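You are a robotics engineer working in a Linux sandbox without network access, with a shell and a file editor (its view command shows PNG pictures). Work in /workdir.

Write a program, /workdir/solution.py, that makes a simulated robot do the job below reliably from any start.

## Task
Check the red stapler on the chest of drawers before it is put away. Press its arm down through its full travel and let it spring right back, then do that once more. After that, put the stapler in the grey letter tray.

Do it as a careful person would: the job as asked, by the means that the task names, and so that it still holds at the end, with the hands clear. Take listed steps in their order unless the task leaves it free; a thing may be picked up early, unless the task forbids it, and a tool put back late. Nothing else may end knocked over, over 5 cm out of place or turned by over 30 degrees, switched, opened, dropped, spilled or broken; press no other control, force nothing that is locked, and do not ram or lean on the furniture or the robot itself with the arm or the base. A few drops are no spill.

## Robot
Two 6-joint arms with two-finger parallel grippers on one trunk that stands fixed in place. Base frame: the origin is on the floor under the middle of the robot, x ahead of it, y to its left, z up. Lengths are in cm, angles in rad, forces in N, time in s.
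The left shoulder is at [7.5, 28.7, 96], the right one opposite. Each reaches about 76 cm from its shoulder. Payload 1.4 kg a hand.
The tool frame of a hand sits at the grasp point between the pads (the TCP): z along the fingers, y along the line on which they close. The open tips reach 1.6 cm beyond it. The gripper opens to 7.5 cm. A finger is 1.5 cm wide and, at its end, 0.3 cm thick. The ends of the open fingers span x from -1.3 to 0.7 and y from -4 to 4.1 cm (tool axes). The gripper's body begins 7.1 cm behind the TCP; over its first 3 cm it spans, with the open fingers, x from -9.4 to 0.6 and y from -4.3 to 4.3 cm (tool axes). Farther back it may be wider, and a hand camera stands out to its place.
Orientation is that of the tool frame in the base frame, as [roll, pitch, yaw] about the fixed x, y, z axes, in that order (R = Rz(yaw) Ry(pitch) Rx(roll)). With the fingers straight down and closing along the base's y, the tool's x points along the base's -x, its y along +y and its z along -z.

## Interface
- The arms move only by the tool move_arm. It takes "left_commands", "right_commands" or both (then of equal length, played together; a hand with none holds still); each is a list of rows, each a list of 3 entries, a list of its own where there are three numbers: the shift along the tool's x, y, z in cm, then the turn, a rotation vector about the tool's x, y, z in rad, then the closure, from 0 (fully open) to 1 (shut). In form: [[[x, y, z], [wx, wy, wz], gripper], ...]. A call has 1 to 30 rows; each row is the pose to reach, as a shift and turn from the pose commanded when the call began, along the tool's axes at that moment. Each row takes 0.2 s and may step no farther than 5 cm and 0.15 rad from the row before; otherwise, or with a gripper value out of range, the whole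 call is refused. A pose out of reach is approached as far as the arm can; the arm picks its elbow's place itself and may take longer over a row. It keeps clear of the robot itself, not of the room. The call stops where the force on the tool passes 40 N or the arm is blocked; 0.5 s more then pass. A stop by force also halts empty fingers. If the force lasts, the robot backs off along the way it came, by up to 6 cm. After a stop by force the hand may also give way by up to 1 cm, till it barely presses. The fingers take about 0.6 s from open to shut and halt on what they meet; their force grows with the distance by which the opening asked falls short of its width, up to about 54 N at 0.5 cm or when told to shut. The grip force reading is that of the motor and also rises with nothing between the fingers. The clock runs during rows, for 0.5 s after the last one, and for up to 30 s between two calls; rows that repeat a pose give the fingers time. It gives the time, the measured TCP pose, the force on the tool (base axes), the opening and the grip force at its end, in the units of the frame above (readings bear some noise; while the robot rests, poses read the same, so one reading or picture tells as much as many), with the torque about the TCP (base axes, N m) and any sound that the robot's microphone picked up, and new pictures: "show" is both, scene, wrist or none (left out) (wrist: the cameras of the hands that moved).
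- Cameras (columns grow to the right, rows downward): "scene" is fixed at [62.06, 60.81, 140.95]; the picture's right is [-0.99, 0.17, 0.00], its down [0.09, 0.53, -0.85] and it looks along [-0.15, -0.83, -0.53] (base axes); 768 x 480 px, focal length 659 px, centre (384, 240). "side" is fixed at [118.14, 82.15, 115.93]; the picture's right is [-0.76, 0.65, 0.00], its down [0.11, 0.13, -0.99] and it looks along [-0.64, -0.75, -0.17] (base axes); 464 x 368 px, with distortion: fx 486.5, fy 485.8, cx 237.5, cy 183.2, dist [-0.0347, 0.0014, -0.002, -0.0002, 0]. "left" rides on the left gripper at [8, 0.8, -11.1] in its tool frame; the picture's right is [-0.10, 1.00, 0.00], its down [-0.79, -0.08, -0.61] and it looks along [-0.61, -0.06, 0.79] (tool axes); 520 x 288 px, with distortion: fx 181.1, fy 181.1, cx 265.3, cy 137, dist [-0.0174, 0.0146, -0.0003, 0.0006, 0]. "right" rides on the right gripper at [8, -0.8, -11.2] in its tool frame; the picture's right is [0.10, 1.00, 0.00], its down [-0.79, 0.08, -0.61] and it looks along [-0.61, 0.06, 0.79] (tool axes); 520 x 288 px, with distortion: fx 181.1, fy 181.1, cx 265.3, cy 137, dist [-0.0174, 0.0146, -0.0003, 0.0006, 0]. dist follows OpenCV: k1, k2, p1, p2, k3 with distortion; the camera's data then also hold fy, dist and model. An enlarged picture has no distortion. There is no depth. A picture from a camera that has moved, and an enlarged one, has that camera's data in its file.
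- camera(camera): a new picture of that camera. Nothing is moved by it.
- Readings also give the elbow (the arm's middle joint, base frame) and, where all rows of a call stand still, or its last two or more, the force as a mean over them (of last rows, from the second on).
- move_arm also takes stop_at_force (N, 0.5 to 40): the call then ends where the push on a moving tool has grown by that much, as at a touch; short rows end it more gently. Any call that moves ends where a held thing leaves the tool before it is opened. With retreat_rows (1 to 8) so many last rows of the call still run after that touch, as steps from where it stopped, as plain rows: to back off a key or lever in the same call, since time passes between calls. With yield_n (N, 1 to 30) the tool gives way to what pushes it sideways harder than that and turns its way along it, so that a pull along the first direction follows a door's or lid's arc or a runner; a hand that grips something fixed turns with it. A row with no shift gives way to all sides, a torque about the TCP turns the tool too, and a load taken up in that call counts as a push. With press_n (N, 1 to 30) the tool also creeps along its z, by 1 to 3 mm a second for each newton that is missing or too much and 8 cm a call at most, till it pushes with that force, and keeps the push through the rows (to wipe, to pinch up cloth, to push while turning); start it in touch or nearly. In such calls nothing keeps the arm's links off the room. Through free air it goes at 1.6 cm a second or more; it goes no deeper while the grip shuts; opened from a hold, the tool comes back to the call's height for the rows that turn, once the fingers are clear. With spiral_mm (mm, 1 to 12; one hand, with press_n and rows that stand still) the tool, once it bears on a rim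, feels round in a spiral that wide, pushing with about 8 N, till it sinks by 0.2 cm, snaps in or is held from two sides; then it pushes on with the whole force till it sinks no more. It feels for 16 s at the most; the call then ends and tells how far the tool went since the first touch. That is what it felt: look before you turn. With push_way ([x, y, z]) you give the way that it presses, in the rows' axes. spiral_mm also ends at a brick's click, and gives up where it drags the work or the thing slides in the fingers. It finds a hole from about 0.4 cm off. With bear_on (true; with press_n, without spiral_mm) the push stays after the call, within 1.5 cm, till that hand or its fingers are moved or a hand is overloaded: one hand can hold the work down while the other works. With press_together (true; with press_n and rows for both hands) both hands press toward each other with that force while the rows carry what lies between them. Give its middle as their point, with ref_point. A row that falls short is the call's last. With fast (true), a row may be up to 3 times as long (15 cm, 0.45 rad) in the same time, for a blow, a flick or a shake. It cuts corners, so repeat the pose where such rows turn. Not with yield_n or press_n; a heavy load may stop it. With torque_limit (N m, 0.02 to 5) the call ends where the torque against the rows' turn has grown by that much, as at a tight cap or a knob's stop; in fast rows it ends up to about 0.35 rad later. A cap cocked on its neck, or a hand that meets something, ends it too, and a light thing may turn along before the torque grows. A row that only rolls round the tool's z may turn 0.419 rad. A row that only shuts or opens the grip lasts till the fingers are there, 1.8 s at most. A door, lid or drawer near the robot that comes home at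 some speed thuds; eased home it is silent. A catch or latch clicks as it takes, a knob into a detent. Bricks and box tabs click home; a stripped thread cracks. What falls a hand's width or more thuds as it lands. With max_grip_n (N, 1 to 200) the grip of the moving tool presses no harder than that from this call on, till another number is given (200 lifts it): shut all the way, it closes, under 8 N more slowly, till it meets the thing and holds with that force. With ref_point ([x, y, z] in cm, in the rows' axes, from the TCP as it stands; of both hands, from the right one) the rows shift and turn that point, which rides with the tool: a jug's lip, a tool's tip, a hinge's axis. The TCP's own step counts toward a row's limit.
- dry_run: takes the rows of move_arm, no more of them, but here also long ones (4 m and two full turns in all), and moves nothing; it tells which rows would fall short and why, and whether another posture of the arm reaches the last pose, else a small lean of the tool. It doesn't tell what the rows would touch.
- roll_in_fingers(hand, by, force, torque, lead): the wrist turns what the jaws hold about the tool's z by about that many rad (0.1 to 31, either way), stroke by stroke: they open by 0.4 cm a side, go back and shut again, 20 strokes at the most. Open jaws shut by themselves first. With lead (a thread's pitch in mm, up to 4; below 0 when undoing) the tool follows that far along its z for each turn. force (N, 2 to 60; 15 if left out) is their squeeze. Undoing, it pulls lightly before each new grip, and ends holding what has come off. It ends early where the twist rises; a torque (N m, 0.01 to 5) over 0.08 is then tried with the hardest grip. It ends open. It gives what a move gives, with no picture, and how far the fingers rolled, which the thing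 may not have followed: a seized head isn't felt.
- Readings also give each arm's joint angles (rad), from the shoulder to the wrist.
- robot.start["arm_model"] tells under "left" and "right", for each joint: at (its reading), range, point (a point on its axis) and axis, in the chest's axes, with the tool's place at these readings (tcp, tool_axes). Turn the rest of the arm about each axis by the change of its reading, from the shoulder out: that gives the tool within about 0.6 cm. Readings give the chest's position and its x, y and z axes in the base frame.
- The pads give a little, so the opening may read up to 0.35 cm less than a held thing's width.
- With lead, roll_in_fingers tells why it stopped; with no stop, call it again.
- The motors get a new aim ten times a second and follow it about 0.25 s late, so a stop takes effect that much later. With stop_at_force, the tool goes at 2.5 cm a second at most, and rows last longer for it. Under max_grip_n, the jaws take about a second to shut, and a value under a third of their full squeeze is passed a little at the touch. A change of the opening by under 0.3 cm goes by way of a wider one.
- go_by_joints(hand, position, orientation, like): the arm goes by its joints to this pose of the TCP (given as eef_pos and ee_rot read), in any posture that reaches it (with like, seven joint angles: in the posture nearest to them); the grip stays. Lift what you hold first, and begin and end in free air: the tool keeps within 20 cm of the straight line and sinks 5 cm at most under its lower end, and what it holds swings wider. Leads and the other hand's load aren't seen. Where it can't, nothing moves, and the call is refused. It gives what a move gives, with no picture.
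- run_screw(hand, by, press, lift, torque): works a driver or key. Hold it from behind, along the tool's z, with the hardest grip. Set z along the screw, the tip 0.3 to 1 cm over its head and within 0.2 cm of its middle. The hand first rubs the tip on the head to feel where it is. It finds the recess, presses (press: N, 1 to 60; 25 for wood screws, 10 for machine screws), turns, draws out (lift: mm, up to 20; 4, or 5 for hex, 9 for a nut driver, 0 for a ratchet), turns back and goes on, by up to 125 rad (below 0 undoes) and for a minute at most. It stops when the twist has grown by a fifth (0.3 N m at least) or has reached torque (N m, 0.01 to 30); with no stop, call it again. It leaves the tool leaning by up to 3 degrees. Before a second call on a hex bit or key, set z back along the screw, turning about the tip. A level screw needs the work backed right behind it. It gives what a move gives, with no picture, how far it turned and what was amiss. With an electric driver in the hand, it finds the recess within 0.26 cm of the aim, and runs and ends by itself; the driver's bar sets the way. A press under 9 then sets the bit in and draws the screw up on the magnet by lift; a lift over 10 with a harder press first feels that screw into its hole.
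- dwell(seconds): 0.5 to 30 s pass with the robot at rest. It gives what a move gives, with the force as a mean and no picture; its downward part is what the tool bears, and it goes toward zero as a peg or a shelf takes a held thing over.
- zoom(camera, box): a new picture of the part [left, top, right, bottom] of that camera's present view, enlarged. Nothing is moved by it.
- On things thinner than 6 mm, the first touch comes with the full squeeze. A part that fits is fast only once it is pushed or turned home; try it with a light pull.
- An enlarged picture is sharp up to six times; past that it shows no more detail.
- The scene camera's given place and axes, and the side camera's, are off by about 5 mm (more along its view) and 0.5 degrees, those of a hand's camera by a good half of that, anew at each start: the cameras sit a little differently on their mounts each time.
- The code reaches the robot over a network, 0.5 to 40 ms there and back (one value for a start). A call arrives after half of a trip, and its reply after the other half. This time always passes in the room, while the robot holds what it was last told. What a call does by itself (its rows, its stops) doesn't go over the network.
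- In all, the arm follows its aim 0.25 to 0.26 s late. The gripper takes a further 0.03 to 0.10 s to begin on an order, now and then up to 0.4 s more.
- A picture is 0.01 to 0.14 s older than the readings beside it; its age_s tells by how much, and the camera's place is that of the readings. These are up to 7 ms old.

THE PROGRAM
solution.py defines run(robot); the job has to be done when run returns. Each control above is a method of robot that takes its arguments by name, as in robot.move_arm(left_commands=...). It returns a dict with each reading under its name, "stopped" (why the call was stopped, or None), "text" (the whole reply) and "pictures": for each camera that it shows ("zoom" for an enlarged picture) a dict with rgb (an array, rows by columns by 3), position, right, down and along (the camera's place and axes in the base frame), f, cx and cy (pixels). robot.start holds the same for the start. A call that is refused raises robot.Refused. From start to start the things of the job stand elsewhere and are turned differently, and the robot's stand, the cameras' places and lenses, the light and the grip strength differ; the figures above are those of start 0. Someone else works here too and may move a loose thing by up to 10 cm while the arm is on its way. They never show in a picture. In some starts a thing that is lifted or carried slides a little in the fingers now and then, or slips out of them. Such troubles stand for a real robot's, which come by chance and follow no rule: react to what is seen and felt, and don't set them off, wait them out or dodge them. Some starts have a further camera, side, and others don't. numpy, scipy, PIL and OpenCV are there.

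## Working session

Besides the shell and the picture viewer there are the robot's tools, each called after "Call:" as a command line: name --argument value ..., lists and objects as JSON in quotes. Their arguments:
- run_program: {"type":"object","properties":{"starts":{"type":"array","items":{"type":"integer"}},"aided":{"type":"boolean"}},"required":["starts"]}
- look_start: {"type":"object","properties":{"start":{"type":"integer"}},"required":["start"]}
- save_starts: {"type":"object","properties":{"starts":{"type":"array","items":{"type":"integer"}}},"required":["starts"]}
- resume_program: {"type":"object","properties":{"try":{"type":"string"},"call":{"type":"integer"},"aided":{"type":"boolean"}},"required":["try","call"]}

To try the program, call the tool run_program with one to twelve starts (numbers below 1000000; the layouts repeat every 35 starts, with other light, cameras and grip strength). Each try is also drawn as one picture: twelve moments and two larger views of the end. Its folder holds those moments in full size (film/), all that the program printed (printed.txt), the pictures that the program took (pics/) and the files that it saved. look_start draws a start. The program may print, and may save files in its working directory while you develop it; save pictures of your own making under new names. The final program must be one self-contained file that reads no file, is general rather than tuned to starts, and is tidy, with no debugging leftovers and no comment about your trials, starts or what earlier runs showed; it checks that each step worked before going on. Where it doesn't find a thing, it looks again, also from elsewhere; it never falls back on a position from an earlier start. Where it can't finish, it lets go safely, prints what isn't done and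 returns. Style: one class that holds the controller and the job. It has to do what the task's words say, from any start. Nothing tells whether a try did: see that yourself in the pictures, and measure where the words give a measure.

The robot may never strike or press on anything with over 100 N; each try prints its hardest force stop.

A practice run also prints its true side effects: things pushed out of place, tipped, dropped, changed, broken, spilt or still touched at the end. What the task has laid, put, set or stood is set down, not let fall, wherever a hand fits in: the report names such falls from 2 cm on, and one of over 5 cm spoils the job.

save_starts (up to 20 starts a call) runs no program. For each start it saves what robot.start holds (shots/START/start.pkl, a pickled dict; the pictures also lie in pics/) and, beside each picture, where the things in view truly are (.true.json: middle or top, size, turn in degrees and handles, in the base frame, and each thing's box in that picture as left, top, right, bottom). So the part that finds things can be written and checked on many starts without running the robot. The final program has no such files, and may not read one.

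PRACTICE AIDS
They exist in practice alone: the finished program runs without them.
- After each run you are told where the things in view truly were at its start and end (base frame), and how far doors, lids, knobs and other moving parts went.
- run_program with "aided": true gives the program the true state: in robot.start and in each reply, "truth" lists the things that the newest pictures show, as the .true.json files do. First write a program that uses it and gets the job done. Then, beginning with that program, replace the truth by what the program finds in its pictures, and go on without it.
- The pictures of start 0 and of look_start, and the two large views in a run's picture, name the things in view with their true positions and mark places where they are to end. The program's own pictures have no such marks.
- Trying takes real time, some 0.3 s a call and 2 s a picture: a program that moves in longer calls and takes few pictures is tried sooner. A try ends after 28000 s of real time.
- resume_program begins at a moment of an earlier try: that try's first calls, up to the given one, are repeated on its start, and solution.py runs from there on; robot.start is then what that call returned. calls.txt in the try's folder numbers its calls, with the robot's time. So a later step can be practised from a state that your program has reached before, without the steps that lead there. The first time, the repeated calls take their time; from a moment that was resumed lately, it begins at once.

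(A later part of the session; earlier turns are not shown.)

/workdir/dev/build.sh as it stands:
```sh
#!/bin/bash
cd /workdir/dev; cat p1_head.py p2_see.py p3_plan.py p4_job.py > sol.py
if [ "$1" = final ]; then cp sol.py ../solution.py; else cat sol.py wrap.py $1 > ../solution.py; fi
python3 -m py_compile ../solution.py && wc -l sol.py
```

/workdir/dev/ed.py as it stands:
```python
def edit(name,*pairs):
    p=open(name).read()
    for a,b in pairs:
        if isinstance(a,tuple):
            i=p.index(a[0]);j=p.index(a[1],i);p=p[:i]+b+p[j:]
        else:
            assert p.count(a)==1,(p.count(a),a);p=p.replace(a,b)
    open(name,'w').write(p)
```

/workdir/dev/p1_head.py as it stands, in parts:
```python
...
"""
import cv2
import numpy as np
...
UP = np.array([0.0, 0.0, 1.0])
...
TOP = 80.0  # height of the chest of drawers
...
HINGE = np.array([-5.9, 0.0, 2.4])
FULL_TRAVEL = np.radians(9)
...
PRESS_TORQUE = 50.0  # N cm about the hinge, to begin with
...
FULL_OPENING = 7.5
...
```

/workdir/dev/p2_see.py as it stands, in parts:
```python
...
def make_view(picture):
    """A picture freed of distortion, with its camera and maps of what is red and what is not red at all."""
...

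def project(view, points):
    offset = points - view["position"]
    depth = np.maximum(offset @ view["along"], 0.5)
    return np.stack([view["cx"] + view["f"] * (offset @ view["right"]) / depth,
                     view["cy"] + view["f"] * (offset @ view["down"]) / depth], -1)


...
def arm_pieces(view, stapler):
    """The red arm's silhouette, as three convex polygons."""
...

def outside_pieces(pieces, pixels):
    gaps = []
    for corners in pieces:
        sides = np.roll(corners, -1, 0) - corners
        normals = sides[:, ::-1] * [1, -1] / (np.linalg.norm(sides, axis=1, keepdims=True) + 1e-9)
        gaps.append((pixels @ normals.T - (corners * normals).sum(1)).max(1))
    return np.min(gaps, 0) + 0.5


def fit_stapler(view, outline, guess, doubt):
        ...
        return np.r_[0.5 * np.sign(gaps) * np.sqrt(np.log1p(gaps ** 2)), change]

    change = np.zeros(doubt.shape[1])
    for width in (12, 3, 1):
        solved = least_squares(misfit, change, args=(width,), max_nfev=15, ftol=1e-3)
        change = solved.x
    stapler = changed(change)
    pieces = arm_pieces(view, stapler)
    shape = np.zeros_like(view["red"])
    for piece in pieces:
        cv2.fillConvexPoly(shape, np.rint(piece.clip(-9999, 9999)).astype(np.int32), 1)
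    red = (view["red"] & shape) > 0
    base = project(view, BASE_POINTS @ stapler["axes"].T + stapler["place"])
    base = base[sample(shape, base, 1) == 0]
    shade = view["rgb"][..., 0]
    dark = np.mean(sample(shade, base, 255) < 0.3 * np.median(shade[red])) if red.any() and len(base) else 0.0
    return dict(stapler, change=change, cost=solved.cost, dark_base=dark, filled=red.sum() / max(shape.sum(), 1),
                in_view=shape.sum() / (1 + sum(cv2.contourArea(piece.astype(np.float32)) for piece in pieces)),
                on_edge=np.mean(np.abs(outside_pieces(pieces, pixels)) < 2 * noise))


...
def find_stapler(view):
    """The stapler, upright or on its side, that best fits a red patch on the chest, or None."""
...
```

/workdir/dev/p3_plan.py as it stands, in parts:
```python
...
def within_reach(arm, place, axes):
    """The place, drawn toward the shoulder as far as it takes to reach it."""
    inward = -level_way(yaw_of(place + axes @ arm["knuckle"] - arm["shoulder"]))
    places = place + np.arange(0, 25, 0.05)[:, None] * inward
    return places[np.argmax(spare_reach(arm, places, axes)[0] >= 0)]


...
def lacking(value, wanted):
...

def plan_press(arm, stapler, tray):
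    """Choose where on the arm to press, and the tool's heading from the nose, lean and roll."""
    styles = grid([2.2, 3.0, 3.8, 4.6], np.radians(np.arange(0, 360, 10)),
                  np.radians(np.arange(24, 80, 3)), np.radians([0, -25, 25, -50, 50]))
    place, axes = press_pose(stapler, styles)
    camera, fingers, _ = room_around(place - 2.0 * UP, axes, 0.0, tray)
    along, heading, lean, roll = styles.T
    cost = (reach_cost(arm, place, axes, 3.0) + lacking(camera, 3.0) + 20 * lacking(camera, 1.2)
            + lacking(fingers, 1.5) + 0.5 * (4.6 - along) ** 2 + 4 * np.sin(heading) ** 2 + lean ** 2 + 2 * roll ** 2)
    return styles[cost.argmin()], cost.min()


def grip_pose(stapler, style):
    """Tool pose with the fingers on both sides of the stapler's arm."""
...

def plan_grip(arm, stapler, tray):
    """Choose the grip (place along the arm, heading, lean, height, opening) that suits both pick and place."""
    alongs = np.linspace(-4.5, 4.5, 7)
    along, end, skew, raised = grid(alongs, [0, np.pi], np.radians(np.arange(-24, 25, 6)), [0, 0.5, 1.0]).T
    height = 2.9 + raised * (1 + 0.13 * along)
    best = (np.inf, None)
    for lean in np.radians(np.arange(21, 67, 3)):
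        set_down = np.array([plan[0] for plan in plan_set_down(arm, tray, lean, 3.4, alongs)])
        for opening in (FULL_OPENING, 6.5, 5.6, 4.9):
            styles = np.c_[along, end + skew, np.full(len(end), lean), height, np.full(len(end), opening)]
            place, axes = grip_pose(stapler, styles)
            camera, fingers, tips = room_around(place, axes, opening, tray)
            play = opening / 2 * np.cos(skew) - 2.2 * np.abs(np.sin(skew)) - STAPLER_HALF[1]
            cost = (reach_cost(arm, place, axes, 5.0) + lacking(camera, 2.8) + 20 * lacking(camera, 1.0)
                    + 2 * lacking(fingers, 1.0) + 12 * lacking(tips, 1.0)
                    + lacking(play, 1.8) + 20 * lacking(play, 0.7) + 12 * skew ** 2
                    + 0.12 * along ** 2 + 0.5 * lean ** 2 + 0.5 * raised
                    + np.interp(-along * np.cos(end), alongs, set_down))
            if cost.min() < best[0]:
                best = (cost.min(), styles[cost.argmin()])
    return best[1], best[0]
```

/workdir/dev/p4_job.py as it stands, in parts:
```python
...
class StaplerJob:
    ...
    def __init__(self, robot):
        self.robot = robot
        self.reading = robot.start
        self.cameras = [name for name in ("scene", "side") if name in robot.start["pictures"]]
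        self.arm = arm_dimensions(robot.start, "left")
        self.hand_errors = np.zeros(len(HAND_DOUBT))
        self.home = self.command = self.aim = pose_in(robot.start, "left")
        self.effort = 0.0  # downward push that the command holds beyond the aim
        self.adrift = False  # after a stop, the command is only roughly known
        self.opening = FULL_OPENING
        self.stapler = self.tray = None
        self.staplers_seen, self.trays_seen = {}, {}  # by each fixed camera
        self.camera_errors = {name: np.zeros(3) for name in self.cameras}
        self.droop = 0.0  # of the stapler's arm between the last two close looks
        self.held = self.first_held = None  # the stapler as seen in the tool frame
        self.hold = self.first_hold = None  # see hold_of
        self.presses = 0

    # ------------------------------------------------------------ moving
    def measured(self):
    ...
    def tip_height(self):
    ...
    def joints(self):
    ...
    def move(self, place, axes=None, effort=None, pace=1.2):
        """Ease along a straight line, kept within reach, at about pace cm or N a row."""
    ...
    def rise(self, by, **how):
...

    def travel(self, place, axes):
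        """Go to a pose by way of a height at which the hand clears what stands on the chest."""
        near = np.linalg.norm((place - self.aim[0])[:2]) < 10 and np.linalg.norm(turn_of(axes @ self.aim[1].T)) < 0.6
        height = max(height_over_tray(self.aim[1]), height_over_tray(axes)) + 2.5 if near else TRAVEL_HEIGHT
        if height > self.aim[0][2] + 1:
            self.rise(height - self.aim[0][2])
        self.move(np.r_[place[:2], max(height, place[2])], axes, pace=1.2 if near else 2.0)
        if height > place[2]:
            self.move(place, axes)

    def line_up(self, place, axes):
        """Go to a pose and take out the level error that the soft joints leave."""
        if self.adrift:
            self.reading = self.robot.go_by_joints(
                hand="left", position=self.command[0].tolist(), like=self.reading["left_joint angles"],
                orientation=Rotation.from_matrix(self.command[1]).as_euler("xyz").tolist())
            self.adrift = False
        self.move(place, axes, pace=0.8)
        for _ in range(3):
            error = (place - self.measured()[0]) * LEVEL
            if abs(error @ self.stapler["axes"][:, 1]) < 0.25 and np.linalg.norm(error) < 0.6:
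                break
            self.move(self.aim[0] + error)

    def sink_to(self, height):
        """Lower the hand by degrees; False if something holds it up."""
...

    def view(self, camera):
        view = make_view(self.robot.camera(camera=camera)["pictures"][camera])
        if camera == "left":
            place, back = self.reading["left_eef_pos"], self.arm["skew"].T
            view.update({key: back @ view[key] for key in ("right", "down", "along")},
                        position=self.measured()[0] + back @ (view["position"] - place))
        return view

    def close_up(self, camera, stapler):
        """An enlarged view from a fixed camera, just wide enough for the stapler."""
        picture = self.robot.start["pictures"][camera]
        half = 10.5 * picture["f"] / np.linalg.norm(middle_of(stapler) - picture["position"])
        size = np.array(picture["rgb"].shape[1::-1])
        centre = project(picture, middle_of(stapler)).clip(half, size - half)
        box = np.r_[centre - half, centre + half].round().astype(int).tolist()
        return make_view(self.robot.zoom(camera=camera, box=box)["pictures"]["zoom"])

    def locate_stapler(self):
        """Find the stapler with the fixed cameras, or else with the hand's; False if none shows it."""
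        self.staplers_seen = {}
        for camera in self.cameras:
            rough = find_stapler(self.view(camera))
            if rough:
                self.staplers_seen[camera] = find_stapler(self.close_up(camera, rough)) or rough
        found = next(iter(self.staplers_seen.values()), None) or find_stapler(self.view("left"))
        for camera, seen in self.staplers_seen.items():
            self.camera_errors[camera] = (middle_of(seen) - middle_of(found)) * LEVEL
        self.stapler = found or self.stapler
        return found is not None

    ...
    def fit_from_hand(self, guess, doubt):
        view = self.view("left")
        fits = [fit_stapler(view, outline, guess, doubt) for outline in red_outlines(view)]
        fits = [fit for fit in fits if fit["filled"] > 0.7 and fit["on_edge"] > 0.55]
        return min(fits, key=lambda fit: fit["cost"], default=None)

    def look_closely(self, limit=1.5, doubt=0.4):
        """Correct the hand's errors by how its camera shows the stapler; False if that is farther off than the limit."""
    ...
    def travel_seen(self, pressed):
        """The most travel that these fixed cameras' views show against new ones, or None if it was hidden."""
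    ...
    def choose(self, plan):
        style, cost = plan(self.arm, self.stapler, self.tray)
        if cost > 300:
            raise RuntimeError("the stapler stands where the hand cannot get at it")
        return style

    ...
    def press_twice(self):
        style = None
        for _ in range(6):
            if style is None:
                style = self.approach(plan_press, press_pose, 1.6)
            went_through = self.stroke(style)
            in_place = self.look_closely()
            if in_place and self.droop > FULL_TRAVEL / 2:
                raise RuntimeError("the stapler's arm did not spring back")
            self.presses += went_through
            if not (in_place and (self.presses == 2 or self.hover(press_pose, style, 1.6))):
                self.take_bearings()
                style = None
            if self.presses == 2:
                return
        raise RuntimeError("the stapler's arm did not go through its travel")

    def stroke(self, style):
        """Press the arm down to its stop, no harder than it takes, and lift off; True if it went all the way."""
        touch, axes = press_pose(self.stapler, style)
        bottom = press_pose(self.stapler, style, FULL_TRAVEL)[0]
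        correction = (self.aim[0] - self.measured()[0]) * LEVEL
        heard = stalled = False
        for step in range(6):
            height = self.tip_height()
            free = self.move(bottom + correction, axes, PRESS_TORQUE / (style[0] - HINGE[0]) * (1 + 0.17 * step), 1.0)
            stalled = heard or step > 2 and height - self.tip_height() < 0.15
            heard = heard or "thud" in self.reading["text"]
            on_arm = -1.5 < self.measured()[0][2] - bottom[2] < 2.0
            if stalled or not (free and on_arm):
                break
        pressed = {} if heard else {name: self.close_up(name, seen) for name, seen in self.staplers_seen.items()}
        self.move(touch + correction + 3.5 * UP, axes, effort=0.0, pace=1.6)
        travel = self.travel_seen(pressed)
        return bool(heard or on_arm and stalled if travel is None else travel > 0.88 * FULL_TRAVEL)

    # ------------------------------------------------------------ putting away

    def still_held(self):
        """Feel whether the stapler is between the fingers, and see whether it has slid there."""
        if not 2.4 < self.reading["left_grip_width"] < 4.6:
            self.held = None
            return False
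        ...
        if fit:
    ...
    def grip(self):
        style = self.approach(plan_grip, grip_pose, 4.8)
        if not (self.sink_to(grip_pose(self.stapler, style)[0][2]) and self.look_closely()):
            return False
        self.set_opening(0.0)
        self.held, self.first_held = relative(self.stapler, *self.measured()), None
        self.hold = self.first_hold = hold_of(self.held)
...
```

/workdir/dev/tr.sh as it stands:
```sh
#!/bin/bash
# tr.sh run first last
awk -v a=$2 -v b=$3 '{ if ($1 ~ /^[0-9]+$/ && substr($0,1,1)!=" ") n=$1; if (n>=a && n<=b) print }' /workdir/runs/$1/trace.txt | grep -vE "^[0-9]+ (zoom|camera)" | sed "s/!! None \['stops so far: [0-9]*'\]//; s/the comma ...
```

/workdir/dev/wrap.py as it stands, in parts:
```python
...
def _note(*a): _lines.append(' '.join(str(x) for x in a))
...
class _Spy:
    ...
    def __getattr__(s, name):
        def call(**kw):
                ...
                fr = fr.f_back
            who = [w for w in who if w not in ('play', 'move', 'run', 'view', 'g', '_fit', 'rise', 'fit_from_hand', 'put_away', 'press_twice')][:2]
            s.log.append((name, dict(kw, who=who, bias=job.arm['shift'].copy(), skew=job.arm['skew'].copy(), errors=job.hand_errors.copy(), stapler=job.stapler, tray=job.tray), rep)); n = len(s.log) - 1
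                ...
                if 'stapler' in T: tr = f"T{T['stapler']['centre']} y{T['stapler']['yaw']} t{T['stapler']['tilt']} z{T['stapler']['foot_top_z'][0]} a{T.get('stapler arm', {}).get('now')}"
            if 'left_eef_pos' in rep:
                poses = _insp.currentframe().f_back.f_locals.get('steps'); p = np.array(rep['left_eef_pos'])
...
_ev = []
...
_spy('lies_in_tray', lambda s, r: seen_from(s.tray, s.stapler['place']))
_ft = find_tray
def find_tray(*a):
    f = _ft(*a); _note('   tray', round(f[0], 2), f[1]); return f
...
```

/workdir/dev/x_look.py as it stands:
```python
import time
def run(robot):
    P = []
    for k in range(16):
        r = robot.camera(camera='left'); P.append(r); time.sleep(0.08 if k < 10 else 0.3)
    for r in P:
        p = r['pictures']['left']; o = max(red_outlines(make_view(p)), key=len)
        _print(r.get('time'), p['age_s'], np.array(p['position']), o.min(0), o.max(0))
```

```bash
cd /workdir/dev && sed -i 's/range(16)/range(10)/; s/0.08 if k < 10 else 0.3/0.15/' x_look.py && ./build.sh x_look.py; grep -E "^[0-9]+ [0-9.]+ stroke" ../runs/015_start0/trace.txt | cut -c1-130
```

```text
991 sol.py
22 28.2 stroke [69.14  1.24 84.92] e [-0.1   0.24 -0.25] E4.8 Fz 4.0 w 0.0 T[65.9, 1.4, 81.6] y150.0 t0 z80.0 a8.3
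23 29.4 stroke [69.22  1.2  84.77] e [-0.02  0.2  -0.39] E5.6 Fz 4.1 w 0.0 T[65.9, 1.4, 81.6] y150.0 t0 z80.0 a9.0 !! None ['heard
24 30.5 stroke [69.14  1.28 84.68] e [-0.11  0.28 -0.48] E6.4 Fz 5.1 w 0.0 T[65.9, 1.4, 81.6] y150.0 t0 z80.0 a9.0
25 33.0 stroke [68.78  1.45 89.24] e [-0.08  0.23 -1.11] E0.0 Fz -1.8 w 0.0 T[65.9, 1.4, 81.6] y150.0 t0 z80.0 a-0.0
29 37.5 stroke [69.27  1.12 84.98] e [ 0.01  0.17 -0.18] E4.8 Fz 5.1 w 0.0 T[65.9, 1.4, 81.6] y150.0 t0 z80.0 a7.3
30 38.7 stroke [69.23  1.15 84.58] e [-0.03  0.2  -0.58] E5.6 Fz 5.4 w 0.0 T[65.9, 1.4, 81.6] y150.0 t0 z80.0 a9.0 !! None ['heard
31 39.8 stroke [69.25  1.13 84.53] e [-0.02  0.17 -0.63] E6.4 Fz 4.7 w 0.0 T[65.9, 1.4, 81.6] y150.0 t0 z80.0 a9.0
32 42.3 stroke [68.78  1.31 89.02] e [-0.1   0.14 -1.33] E0.0 Fz -2.6 w 0.0 T[65.9, 1.4, 81.6] y150.0 t0 z80.0 a-0.0
```

Call:
resume_program --try "015_start4" --call 35

```text
start 4: the program ran to its end; ended at 52 s after 10 calls; force stops 0; side effects: none; picture: runs/018_start4/film.png
truly, at the start (base frame, cm): stapler arm middle [64.4, 0.0, 84.1], turned to -0.0 degrees (shut 0.0, open 9.0); stapler middle [64.5, -0.1, 81.6], turned 135.0 degrees; tray top [48.0, -9.1, 80.4], turned -138.0 degrees; letter tray middle [48.0, -9.1, 83.2], turned -138.0 degrees; cream paper creaser middle [62.7, 15.6, 80.3], turned 138.0 degrees
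truly, at the end (base frame, cm): stapler arm middle [64.3, 0.0, 84.1], turned to -0.0 degrees (shut 0.0, open 9.0); stapler middle [64.4, -0.1, 81.6], turned 135.0 degrees; tray top [48.0, -9.1, 80.4], turned -138.0 degrees; cream paper creaser middle [62.7, 15.6, 80.3], turned 138.0 degrees; dial middle [79.2, 1.4, 84.8], turned to 0.0 degrees (shut 0.0, open 355.0); kitchen timer middle [79.2, 1.4, 81.7], turned -135.0 degrees; letter tray middle [48.0, -9.1, 83.2], turned -138.0 degrees; top chest drawer middle [62.9, 13.5, 67.9], slid to 0.0 (shut 0.0, open 34.3); index card middle [67.1, 27.5, 80.1], turned -133.0 degrees; pen pot middle [88.4, 10.6, 84.9], turned 135.0 degrees; second chest drawer middle [62.8, 13.5, 51.5], slid to 0.0 (shut 0.0, open 34.3); rubber stamp middle [77.7, 38.1, 83.9], turned -135.0 degrees; ink pad middle [95.4, 26.2, 80.8], turned -135.0 degrees
truly, parts that move: stapler arm turns from 0 (shut) to 9 (open) degrees: -0 at the start, -0 to 9 on the way, -0 at the end; dial turns from 0 (shut) to 355 (open) degrees: 0 at the start, 0 to 0 on the way, 0 at the end; top chest drawer slides from 0 (shut) to 343 (open) mm: 0 at the start, 0 to 0 on the way, 0 at the end; second chest drawer slides from 0 (shut) to 343 (open) mm: 0 at the start, 0 to 0 on the way, 0 at the end
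None 0.045 [52.22 11.39 90.25] [239.  55.] [292. 133.]
None 0.024 [52.32 11.38 90.36] [233.  34.] [288. 126.]
None 0.037 [52.31 11.38 90.34] [228.  19.] [286. 119.]
None 0.039 [52.43 11.3  90.53] [224.   5.] [283. 113.]
None 0.042 [52.44 11.29 90.54] [223.   3.] [283. 113.]
None 0.021 [52.44 11.29 90.54] [223.   3.] [283. 112.]
None 0.023 [52.44 11.29 90.54] [223.   2.] [283. 112.]
None 0.026 [52.44 11.29 90.55] [223.   3.] [283. 112.]
None 0.038 [52.44 11.29 90.55] [223.   2.] [283. 112.]
None 0.018 [52.44 11.29 90.55] [223.   3.] [283. 112.]
```

```bash
cd /workdir/dev && python3 - <<'EOF'
from ed import edit
edit('p2_see.py',
('''def project(view, points):''','''def alike(before, now):
    """Whether two views show the same, brightness apart."""
    change = np.log(now["rgb"].mean(-1) + 20) - np.log(before["rgb"].mean(-1) + 20)
    return np.mean(np.abs(change - np.median(change)) > 0.15) < 0.004


def project(view, points):'''),
('''def outside_pieces(''','''def silhouette(view, pieces):
    shape = np.zeros_like(view["red"])
    for piece in pieces:
        cv2.fillConvexPoly(shape, np.rint(piece.clip(-9999, 9999)).astype(np.int32), 1)
    return shape


def red_share(view, stapler):
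    """How much of the place where the stapler's arm should be is red."""
    shape = silhouette(view, arm_pieces(view, stapler))
    return (view["red"] & shape).sum() / max(shape.sum(), 1)


def outside_pieces('''),
('''    shape = np.zeros_like(view["red"])
    for piece in pieces:
        cv2.fillConvexPoly(shape, np.rint(piece.clip(-9999, 9999)).astype(np.int32), 1)
    red =''','''    shape = silhouette(view, pieces)
    red ='''),
("filled=red.sum() / max(shape.sum(), 1)","filled=red_share(view, stapler)"))
edit('p3_plan.py',
('''"""The place, drawn toward the shoulder as far as it takes to reach it."""''','''"""The place, drawn toward the shoulder as far as it takes to reach it; with more to spare high up."""
    spare = np.interp(place[2] - TOP, [11, 17], [0, 2.5])'''),("axes)[0] >= 0)]","axes)[0] >= spare)]"),
("def plan_press(arm, stapler, tray):","def plan_press(arm, stapler, tray, margin):"),("lacking(fingers, 1.5)","lacking(fingers, margin)"),
("def plan_grip(arm, stapler, tray):","def plan_grip(arm, stapler, tray, margin):"),
("height = 2.9 + raised * (1 + 0.13 * along)","height = 3.3 + 0.08 * along + raised * (0.8 + 0.05 * along)"),
(("                    + 2 * lacking(fingers, 1.0)","                    + 0.12 * along"),'''                    + 1.5 * lacking(fingers, margin) + 12 * lacking(tips, 1.0)
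                    + 0.7 * lacking(play, 1.7) + 20 * lacking(play, 0.7) + 12 * skew ** 2
'''),("(FULL_OPENING, 6.5, 5.6, 4.9)","(FULL_OPENING, 6.4, 5.5, 4.9)"))
edit('p4_job.py',
("        self.presses = 0\n","        self.margin = 1.8  # room wanted between the fingers and the tray\n        self.presses = 0\n"),
("plan(self.arm, self.stapler, self.tray)","plan(self.arm, self.stapler, self.tray, self.margin)"),
(("        if self.adrift:\n","        self.move(place, axes, pace=0.8)"),"        self.regain_command()\n"),
('''    def travel(self''','''    def regain_command(self):
        """In free air, give the arm an absolute command again after a stop has left it with an unknown one."""
        if self.adrift:
            with contextlib.suppress(self.robot.Refused):
                self.reading = self.robot.go_by_joints(
                    hand="left", position=self.command[0].tolist(), like=self.reading["left_joint angles"],
                    orientation=Rotation.from_matrix(self.command[1]).as_euler("xyz").tolist())
                self.adrift = False

    def travel(self'''),
('''            self.rise(height - self.aim[0][2])
''','''            self.rise(height - self.aim[0][2])
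        self.regain_command()
'''),
(("    def view(self, camera):","    def close_up"),'''    def view(self, camera):
        return make_view(self.robot.camera(camera=camera)["pictures"][camera])

    def hand_view(self):
        """The view from the hand, at its true pose, once it has settled in the play of its joints."""
        view = None
        for _ in range(6):
            self.reading = self.robot.dwell(seconds=0.5)
            before, view = view, self.view("left")
            if before and alike(before, view):
                break
        back = self.arm["skew"].T
        return dict(view, **{key: back @ view[key] for key in ("right", "down", "along")},
                    position=self.measured()[0] + back @ (view["position"] - self.reading["left_eef_pos"]))

'''),
('find_stapler(self.view("left"))','find_stapler(self.hand_view())'),
('''        view = self.view("left")
        fits''','''        view = self.hand_view()
        fits'''),
(("        heard = stalled = False","    # ------------------------------------------------------------ putting"),'''        for step in range(7):
            height = self.tip_height()
            free = self.move(bottom + correction, axes, PRESS_TORQUE / (style[0] - HINGE[0]) * (1 + 0.15 * step), 1.0)
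            heard = "thud" in self.reading["text"]
            stalled = step > 2 and height - self.tip_height() < 0.15
            short = self.measured()[0][2] - bottom[2]
            if heard or stalled or not free or short < -2.0:
                break
        pressed = {} if heard else {name: self.close_up(name, seen) for name, seen in self.staplers_seen.items()}
        self.move(touch + correction + 3.5 * UP, axes, effort=0.0, pace=1.6)
        self.regain_command()
        travel = self.travel_seen(pressed)
        if travel is not None:
            return travel > 0.88 * FULL_TRAVEL
        return short > -2.0 if heard else stalled and -1.2 < short < 0.6

'''),
("self.presses += went_through","self.presses += bool(went_through)"),
('''        if not (self.sink_to(grip_pose(self.stapler, style)[0][2]) and self.look_closely()):
            return False
''','''        if not self.sink_to(grip_pose(self.stapler, style)[0][2]):
            self.margin += 1.0
            return False
        if red_share(self.hand_view(), self.stapler) < 0.5:
            return False
'''))
edit('wrap.py',("            if 'left_eef_pos' in rep:","            if name == 'dwell': pass\n            elif 'left_eef_pos' in rep:"),("'fit_from_hand', ","'fit_from_hand', 'hand_view', "),
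("_ft = find_tray\n","""_al = alike
def alike(a, b):
    r = _al(a, b)
    if not r: _note('   unsteady'); _ev.append('~')
    return r
_rs = red_share
def red_share(*a):
    r = _rs(*a)
    if _insp.currentframe().f_back.f_code.co_name != 'fit_stapler': _note('   red_share', round(r, 2)); _ev.append(f'r{r:.2f}')
    return r
_ft = find_tray
"""))
EOF
sed -i 's/^import cv2$/import contextlib\n\nimport cv2/' p1_head.py; ./build.sh
```

```text
1030 sol.py
```

Call:
run_program --starts '[4,15,17,18,19,20,21,23]' --aided true

```text
start 4: the program ran to its end; ended at 110 s after 106 calls; force stops 0; side effects: none; picture: runs/019_start4/film.png
truly, at the start (base frame, cm): stapler arm middle [64.4, 0.0, 84.1], turned to -0.0 degrees (shut 0.0, open 9.0); stapler middle [64.5, -0.1, 81.6], turned 135.0 degrees; tray top [48.0, -9.1, 80.4], turned -138.0 degrees; letter tray middle [48.0, -9.1, 83.2], turned -138.0 degrees; cream paper creaser middle [62.7, 15.6, 80.3], turned 138.0 degrees
truly, at the end (base frame, cm): stapler arm middle [51.4, -11.8, 84.5], turned to -0.0 degrees (shut 0.0, open 9.0); stapler middle [51.5, -11.9, 82.0], turned 142.0 degrees; tray top [48.0, -9.1, 80.4], turned -138.0 degrees; letter tray middle [48.0, -9.1, 83.2], turned -138.0 degrees; cream paper creaser middle [62.7, 15.6, 80.3], turned 138.0 degrees
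truly, parts that move: stapler arm turns from 0 (shut) to 9 (open) degrees: -0 at the start, -0 to 8.9 on the way, -0 at the end; dial turns from 0 (shut) to 355 (open) degrees: 0 at the start, 0 to 0 on the way, 0 at the end; top chest drawer slides from 0 (shut) to 343 (open) mm: 0 at the start, 0 to 0 on the way, 0 at the end; second chest drawer slides from 0 (shut) to 343 (open) mm: 0 at the start, 0 to 0 on the way, 0 at the end
## Done P P r0.86 h3.9/52 STOP@30

start 15: the program ran to its end; ended at 99 s after 104 calls; force stops 0; side effects: none; picture: runs/019_start15/film.png
truly, at the start (base frame, cm): stapler arm middle [58.0, 4.6, 84.1], turned to -0.0 degrees (shut 0.0, open 9.0); stapler middle [57.9, 4.6, 81.6], turned -15.0 degrees; tray top [50.8, -15.7, 80.4], turned -135.0 degrees; letter tray middle [50.8, -15.7, 83.2], turned -135.0 degrees
truly, at the end (base frame, cm): stapler arm middle [46.7, -10.6, 84.5], turned to -0.0 degrees (shut 0.0, open 9.0); stapler middle [46.6, -10.5, 82.0], turned -45.0 degrees; tray top [51.0, -15.9, 80.4], turned -135.0 degrees; letter tray middle [51.0, -15.9, 83.2], turned -135.0 degrees
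truly, parts that move: stapler arm turns from 0 (shut) to 9 (open) degrees: -0 at the start, -0 to 9 on the way, -0 at the end; top chest drawer slides from 0 (shut) to 343 (open) mm: 0 at the start, 0 to 0 on the way, 0 at the end; dial turns from 0 (shut) to 355 (open) degrees: 0 at the start, 0 to 0 on the way, 0 at the end; second chest drawer slides from 0 (shut) to 343 (open) mm: 0 at the start, 0 to 0 on the way, 0 at the end
## Done P P r0.92 h4.3/31

start 17: the program ran to its end; ended at 150 s after 151 calls; force stops 0; side effects: none; picture: runs/019_start17/film.png
truly, at the start (base frame, cm): stapler arm middle [63.6, 8.7, 84.1], turned to -0.0 degrees (shut 0.0, open 9.0); stapler middle [63.5, 8.8, 81.6], turned -50.0 degrees; tray top [50.7, -6.6, 80.4], turned -136.0 degrees; letter tray middle [50.7, -6.6, 83.2], turned -136.0 degrees
truly, at the end (base frame, cm): stapler arm middle [52.6, -8.4, 84.5], turned to -0.0 degrees (shut 0.0, open 9.0); stapler middle [52.5, -8.4, 82.0], turned -38.0 degrees; tray top [50.7, -6.6, 80.4], turned -135.0 degrees; letter tray middle [50.7, -6.6, 83.2], turned -135.0 degrees
truly, parts that move: stapler arm turns from 0 (shut) to 9 (open) degrees: -0 at the start, -0 to 9 on the way, -0 at the end; top chest drawer slides from 0 (shut) to 343 (open) mm: 0 at the start, 0 to 0 on the way, 0 at the end; dial turns from 0 (shut) to 355 (open) degrees: 0 at the start, 0 to 0 on the way, 0 at the end; second chest drawer slides from 0 (shut) to 343 (open) mm: 0 at the start, 0 to 0 on the way, 0 at the end
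## Done P P r0.86 h3.4/45 still_held@75 r0.82 h3.4/48 STOP@75

start 18: the program ran to its end; ended at 106 s after 104 calls; force stops 0; side effects: none; picture: runs/019_start18/film.png
truly, at the start (base frame, cm): stapler arm middle [63.7, 7.8, 84.1], turned to -0.0 degrees (shut 0.0, open 9.0); stapler middle [63.6, 7.8, 81.6], turned -42.0 degrees; tray top [55.6, -15.5, 80.4], turned 46.0 degrees; letter tray middle [55.6, -15.5, 83.2], turned 46.0 degrees
truly, at the end (base frame, cm): stapler arm middle [50.0, -12.6, 84.5], turned to -0.0 degrees (shut 0.0, open 9.0); stapler middle [49.9, -12.5, 82.0], turned -44.0 degrees; tray top [55.7, -15.5, 80.4], turned 46.0 degrees; letter tray middle [55.7, -15.5, 83.2], turned 46.0 degrees
truly, parts that move: stapler arm turns from 0 (shut) to 9 (open) degrees: -0 at the start, -0 to 9 on the way, -0 at the end; top chest drawer slides from 0 (shut) to 343 (open) mm: 0 at the start, 0 to 0 on the way, 0 at the end; dial turns from 0 (shut) to 355 (open) degrees: 0 at the start, 0 to 0 on the way, 0 at the end; second chest drawer slides from 0 (shut) to 343 (open) mm: 0 at the start, 0 to 0 on the way, 0 at the end
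## Done P P r0.84 h3.3/42

start 19: the program ran to its end; ended at 98 s after 102 calls; force stops 0; side effects: none; picture: runs/019_start19/film.png
truly, at the start (base frame, cm): stapler arm middle [61.6, 4.7, 84.1], turned to -0.0 degrees (shut 0.0, open 9.0); stapler middle [61.5, 4.8, 81.6], turned -37.0 degrees; tray top [49.2, -12.3, 80.4], turned 43.0 degrees; letter tray middle [49.2, -12.3, 83.2], turned 43.0 degrees; cream paper creaser middle [62.7, 15.6, 80.3], turned 138.0 degrees
truly, at the end (base frame, cm): stapler arm middle [51.2, -11.5, 84.5], turned to -0.0 degrees (shut 0.0, open 9.0); stapler middle [51.1, -11.5, 82.0], turned -17.0 degrees; tray top [49.2, -12.3, 80.4], turned 43.0 degrees; letter tray middle [49.2, -12.3, 83.2], turned 43.0 degrees; cream paper creaser middle [62.7, 15.6, 80.3], turned 138.0 degrees
truly, parts that move: stapler arm turns from 0 (shut) to 9 (open) degrees: -0 at the start, -0 to 9 on the way, -0 at the end; dial turns from 0 (shut) to 355 (open) degrees: 0 at the start, 0 to 0 on the way, 0 at the end; top chest drawer slides from 0 (shut) to 343 (open) mm: 0 at the start, 0 to 0 on the way, 0 at the end; second chest drawer slides from 0 (shut) to 343 (open) mm: 0 at the start, 0 to 0 on the way, 0 at the end
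## Done P P r0.87 h3.4/49

start 20: the program ran to its end; ended at 131 s after 139 calls; force stops 0; side effects: none; picture: runs/019_start20/film.png
truly, at the start (base frame, cm): stapler arm middle [65.1, 16.7, 84.1], turned to -0.0 degrees (shut 0.0, open 9.0); stapler middle [65.0, 16.8, 81.6], turned -31.0 degrees; tray top [55.7, -7.5, 80.4], turned 132.0 degrees; letter tray middle [55.7, -7.5, 83.2], turned 132.0 degrees
truly, at the end (base frame, cm): stapler arm middle [54.1, -6.4, 84.5], turned to -0.0 degrees (shut 0.0, open 9.0); stapler middle [54.0, -6.3, 82.0], turned -46.0 degrees; tray top [55.8, -7.6, 80.4], turned 132.0 degrees; letter tray middle [55.8, -7.6, 83.2], turned 132.0 degrees
truly, parts that move: stapler arm turns from 0 (shut) to 9 (open) degrees: -0 at the start, -0 to 9 on the way, -0 at the end; top chest drawer slides from 0 (shut) to 343 (open) mm: 0 at the start, 0 to 0 on the way, 0 at the end; dial turns from 0 (shut) to 355 (open) degrees: 0 at the start, 0 to 0 on the way, 0 at the end; second chest drawer slides from 0 (shut) to 343 (open) mm: 0 at the start, 0 to 0 on the way, 0 at the end
## Done P stroke@34 look_closely@38 P P r0.85 h4.5/46

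start 21: the program ran to its end; ended at 108 s after 106 calls; force stops 0; side effects: none; picture: runs/019_start21/film.png
truly, at the start (base frame, cm): stapler arm middle [62.1, 10.4, 84.1], turned to -0.0 degrees (shut 0.0, open 9.0); stapler middle [62.2, 10.3, 81.6], turned 119.0 degrees; tray top [50.0, -9.4, 80.4], turned -135.0 degrees; letter tray middle [50.0, -9.4, 83.2], turned -135.0 degrees; cream paper creaser middle [65.4, 18.3, 80.3], turned 138.0 degrees
truly, at the end (base frame, cm): stapler arm middle [47.3, -10.3, 84.5], turned to -0.0 degrees (shut 0.0, open 9.0); stapler middle [47.3, -10.4, 82.0], turned 110.0 degrees; tray top [50.0, -9.4, 80.4], turned -135.0 degrees; letter tray middle [50.0, -9.4, 83.2], turned -135.0 degrees; cream paper creaser middle [65.4, 18.3, 80.3], turned 138.0 degrees
truly, parts that move: stapler arm turns from 0 (shut) to 9 (open) degrees: -0 at the start, -0 to 8.8 on the way, -0 at the end; dial turns from 0 (shut) to 355 (open) degrees: 0 at the start, 0 to 0 on the way, 0 at the end; top chest drawer slides from 0 (shut) to 343 (open) mm: 0 at the start, 0 to 0 on the way, 0 at the end; second chest drawer slides from 0 (shut) to 343 (open) mm: 0 at the start, 0 to 0 on the way, 0 at the end
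## Done P P r0.93 h3.6/45 h3.6/37

start 23: the program ran to its end; ended at 115 s after 109 calls; force stops 0; side effects: none; picture: runs/019_start23/film.png
truly, at the start (base frame, cm): stapler arm middle [62.2, 5.4, 84.1], turned to -0.0 degrees (shut 0.0, open 9.0); stapler middle [62.2, 5.2, 81.6], turned 116.0 degrees; tray top [50.8, -15.2, 80.4], turned 55.0 degrees; letter tray middle [50.8, -15.2, 83.2], turned 55.0 degrees
truly, at the end (base frame, cm): stapler arm middle [51.4, -15.8, 84.5], turned to -0.0 degrees (shut 0.0, open 9.0); stapler middle [51.5, -15.9, 82.0], turned 128.0 degrees; tray top [50.8, -15.2, 80.4], turned 55.0 degrees; letter tray middle [50.8, -15.2, 83.2], turned 55.0 degrees
truly, parts that move: stapler arm turns from 0 (shut) to 9 (open) degrees: -0 at the start, -0 to 9 on the way, -0 at the end; top chest drawer slides from 0 (shut) to 343 (open) mm: 0 at the start, 0 to 0 on the way, 0 at the end; dial turns from 0 (shut) to 355 (open) degrees: 0 at the start, 0 to 0 on the way, 0 at the end; second chest drawer slides from 0 (shut) to 343 (open) mm: 0 at the start, 0 to 0 on the way, 0 at the end
## Done P P r0.94 h3.3/51
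```

```bash
cd /workdir/dev && f(){ ./tr.sh $1 $2 $3 250 | grep -v "far \[" | grep -v "travel<"; echo; }; f 019_start17 60 80; f 019_start4 28 31;  grep -h -E "^[0-9]+ [0-9.]+ stroke" ../runs/019_*/trace.txt | grep thud | grep -oE " a[0-9.]+" | tr '\n' ' '; f 019_start21 60 95 | cut -c1-140
```

```text
   red_share 0.86
64 59.3 set_opening<grip [63.94  8.83 83.41] e [0.24 0.08 0.9 ] E0.0 Fz 2.0 w 3.49 T[63.5, 8.8, 81.6] y-49.0 t0 z80.0 a0.3
   hand [63.36  8.26 84.44] d[-0.39 -0.37  0.24] [ 0.4  2.2 -3.7] c5 e0.96 f0.96 v0.54
   > still_held True [0.79 3.41 0.04]
   > grip True 
69 63.7 comes_free [63.57  8.95 84.43] e [-0.12  0.2  -0.98] E-2.3 Fz -4.8 w 3.49 T[63.1, 8.9, 82.4] y-49.0 t2 z80.6 a-0.0
   hand [62.89  8.32 85.47] d[-0.14 -0.05 -0.01] [-0.3 -0.7 -1.6] c5 e0.94 f0.95 v0.54
   > still_held True [0.79 3.41 0.04]
75 68.5 lift_clear<carry [63.16  9.13 95.14] e [ 1.11 -0.09  0.73] E-2.3 Fz 1.7 w 0.0 T[63.0, 8.6, 81.6] y-48.0 t0 z80.0 a-0.0 !! stopped in row 10 (left hand): the held thing left the tool; 
   > still_held False False
76 70.2 set_opening<let_go [63.14  9.08 95.1 ] e [-0.02 -0.05 -0.04] E0.0 Fz -2.0 w 6.2 T[63.0, 8.6, 81.6] y-48.0 t0 z80.0 a-0.0
77 71.4 let_go [62.4   9.28 93.69] e [-0.07 -0.04 -1.43] E0.0 Fz 1.0 w 6.2 T[63.0, 8.6, 81.6] y-48.0 t0 z80.0 a-0.0
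79 73.8 regain_command<travel [60.08  9.99 98.27] e   Fz 1.0 w 6.2 T[63.0, 8.6, 81.6] y-48.0 t0 z80.0 a-0.0

29 33.9 stroke [68.45 -1.85 85.67] e [ 0.05 -0.17  0.5 ] E4.8 Fz 4.3 w 0.0 T[64.5, -0.1, 81.6] y135.0 t0 z80.0 a7.7
30 35.5 stroke [69.3  -2.34 86.7 ] e [ 0.9  -0.67  1.53] E5.5 Fz 0.7 w 0.0 T[64.5, -0.1, 81.6] y135.0 t0 z80.0 a1.3 !! stopped in row 3 (left hand): the arm was blocked (hand on something outside); 
31 37.2 stroke [67.37 -0.97 88.02] e [-0.73  0.39 -2.34] E0.0 Fz -1.1 w 0.0 T[64.5, -0.1, 81.6] y135.0 t0 z80.0 a-0.0 

 a9.0  a9.0  a9.0  a9.0  a9.0  a9.0  a9.0  a9.0  a9.0  a9.0  a8.8  a8.7  a9.0  a9.0  a1.3  a8.9 61 59.6 sink_to<grip [61.88  8.77 84.75] e [-0.22 -0.02 -0.57] E0.0 Fz 0.4 w 7.48 T[62.1, 10.3, 81.6] y119.0 t0 z80.0 a-0.0
62 61.1 sink_to<grip [62.11  8.68 84.25] e [ 0.09 -0.13  0.38] E0.0 Fz 1.3 w 7.48 T[62.1, 10.3, 81.6] y119.0 t0 z80.0 a-0.0
63 62.5 sink_to<grip [62.19  8.72 83.66] e [ 0.18 -0.09  0.74] E0.0 Fz 1.1 w 7.48 T[62.1, 10.3, 81.6] y119.0 t0 z80.0 a-0.0
   red_share 0.93
68 66.3 set_opening<grip [62.18  8.68 83.55] e [ 0.18 -0.13  0.64] E0.0 Fz 2.1 w 3.52 T[62.2, 10.3, 81.6] y119.0 t0 z80.0 a0.0
   hand [61.62  9.61 83.88] d[-0.47  0.69 -0.32] [-0.7 -1.2 -0.4] c4 e0.97 f0.97 v0.76
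   > still_held True [ 0.78  3.55 -0.23]
   > grip True 
73 70.9 comes_free [62.09  8.74 85.23] e [ 0.1  -0.07 -0.32] E-2.3 Fz -2.4 w 3.52 T[62.0, 10.3, 83.1] y119.0 t1 z81.4 a-0.0
   hand [61.6   9.68 85.55] d[ 0.01  0.03 -0.02] [-0.3  0.  -0.2] c3 e1.00 f0.98 v0.76
   > still_held True [ 0.78  3.55 -0.23]
79 75.8 lift_clear<carry [60.35  9.15 94.05] e [ 0.2  -0.14 -0.5 ] E-2.3 Fz -0.9 w 3.52 T[60.4, 10.6, 91.8] y119.0 t4 z89.7 a-0.0
   hand [60.03  9.96 94.15] d[-0.01 -0.08 -0.3 ] [ 1.2 -3.4 -0.3] c7 e0.95 f0.97 v0.78
   > still_held True [ 0.78  3.55 -0.23]
84 82.2 carry [ 51.58 -12.78  95.13] e [0.18 0.14 0.55] E-2.3 Fz 0.5 w 3.52 T[52.1, -10.9, 92.6] y135.0 t11 z89.6 a-0.0
   hand [ 51.07 -12.03  94.73] d[ 0.16 -0.06 -0.3 ] [ 0.3 -4.   0.9] c9 e0.86 f0.97 v0.80
   > still_held True [ 0.65  3.55 -0.23]
90 87.6 carry [ 47.63 -13.02  87.23] e [0.25 0.1  1.28] E-2.3 Fz -2.1 w 3.52 T[47.9, -10.9, 85.1] y111.0 t3 z83.1 a-0.0
   hand [ 47.18 -12.05  87.25] d[ 0.03 -0.04  0.02] [ 0.5 -0.4  0.2] c9 e0.86 f0.97 v0.80
   > still_held True [ 0.64  3.55 -0.23]
```

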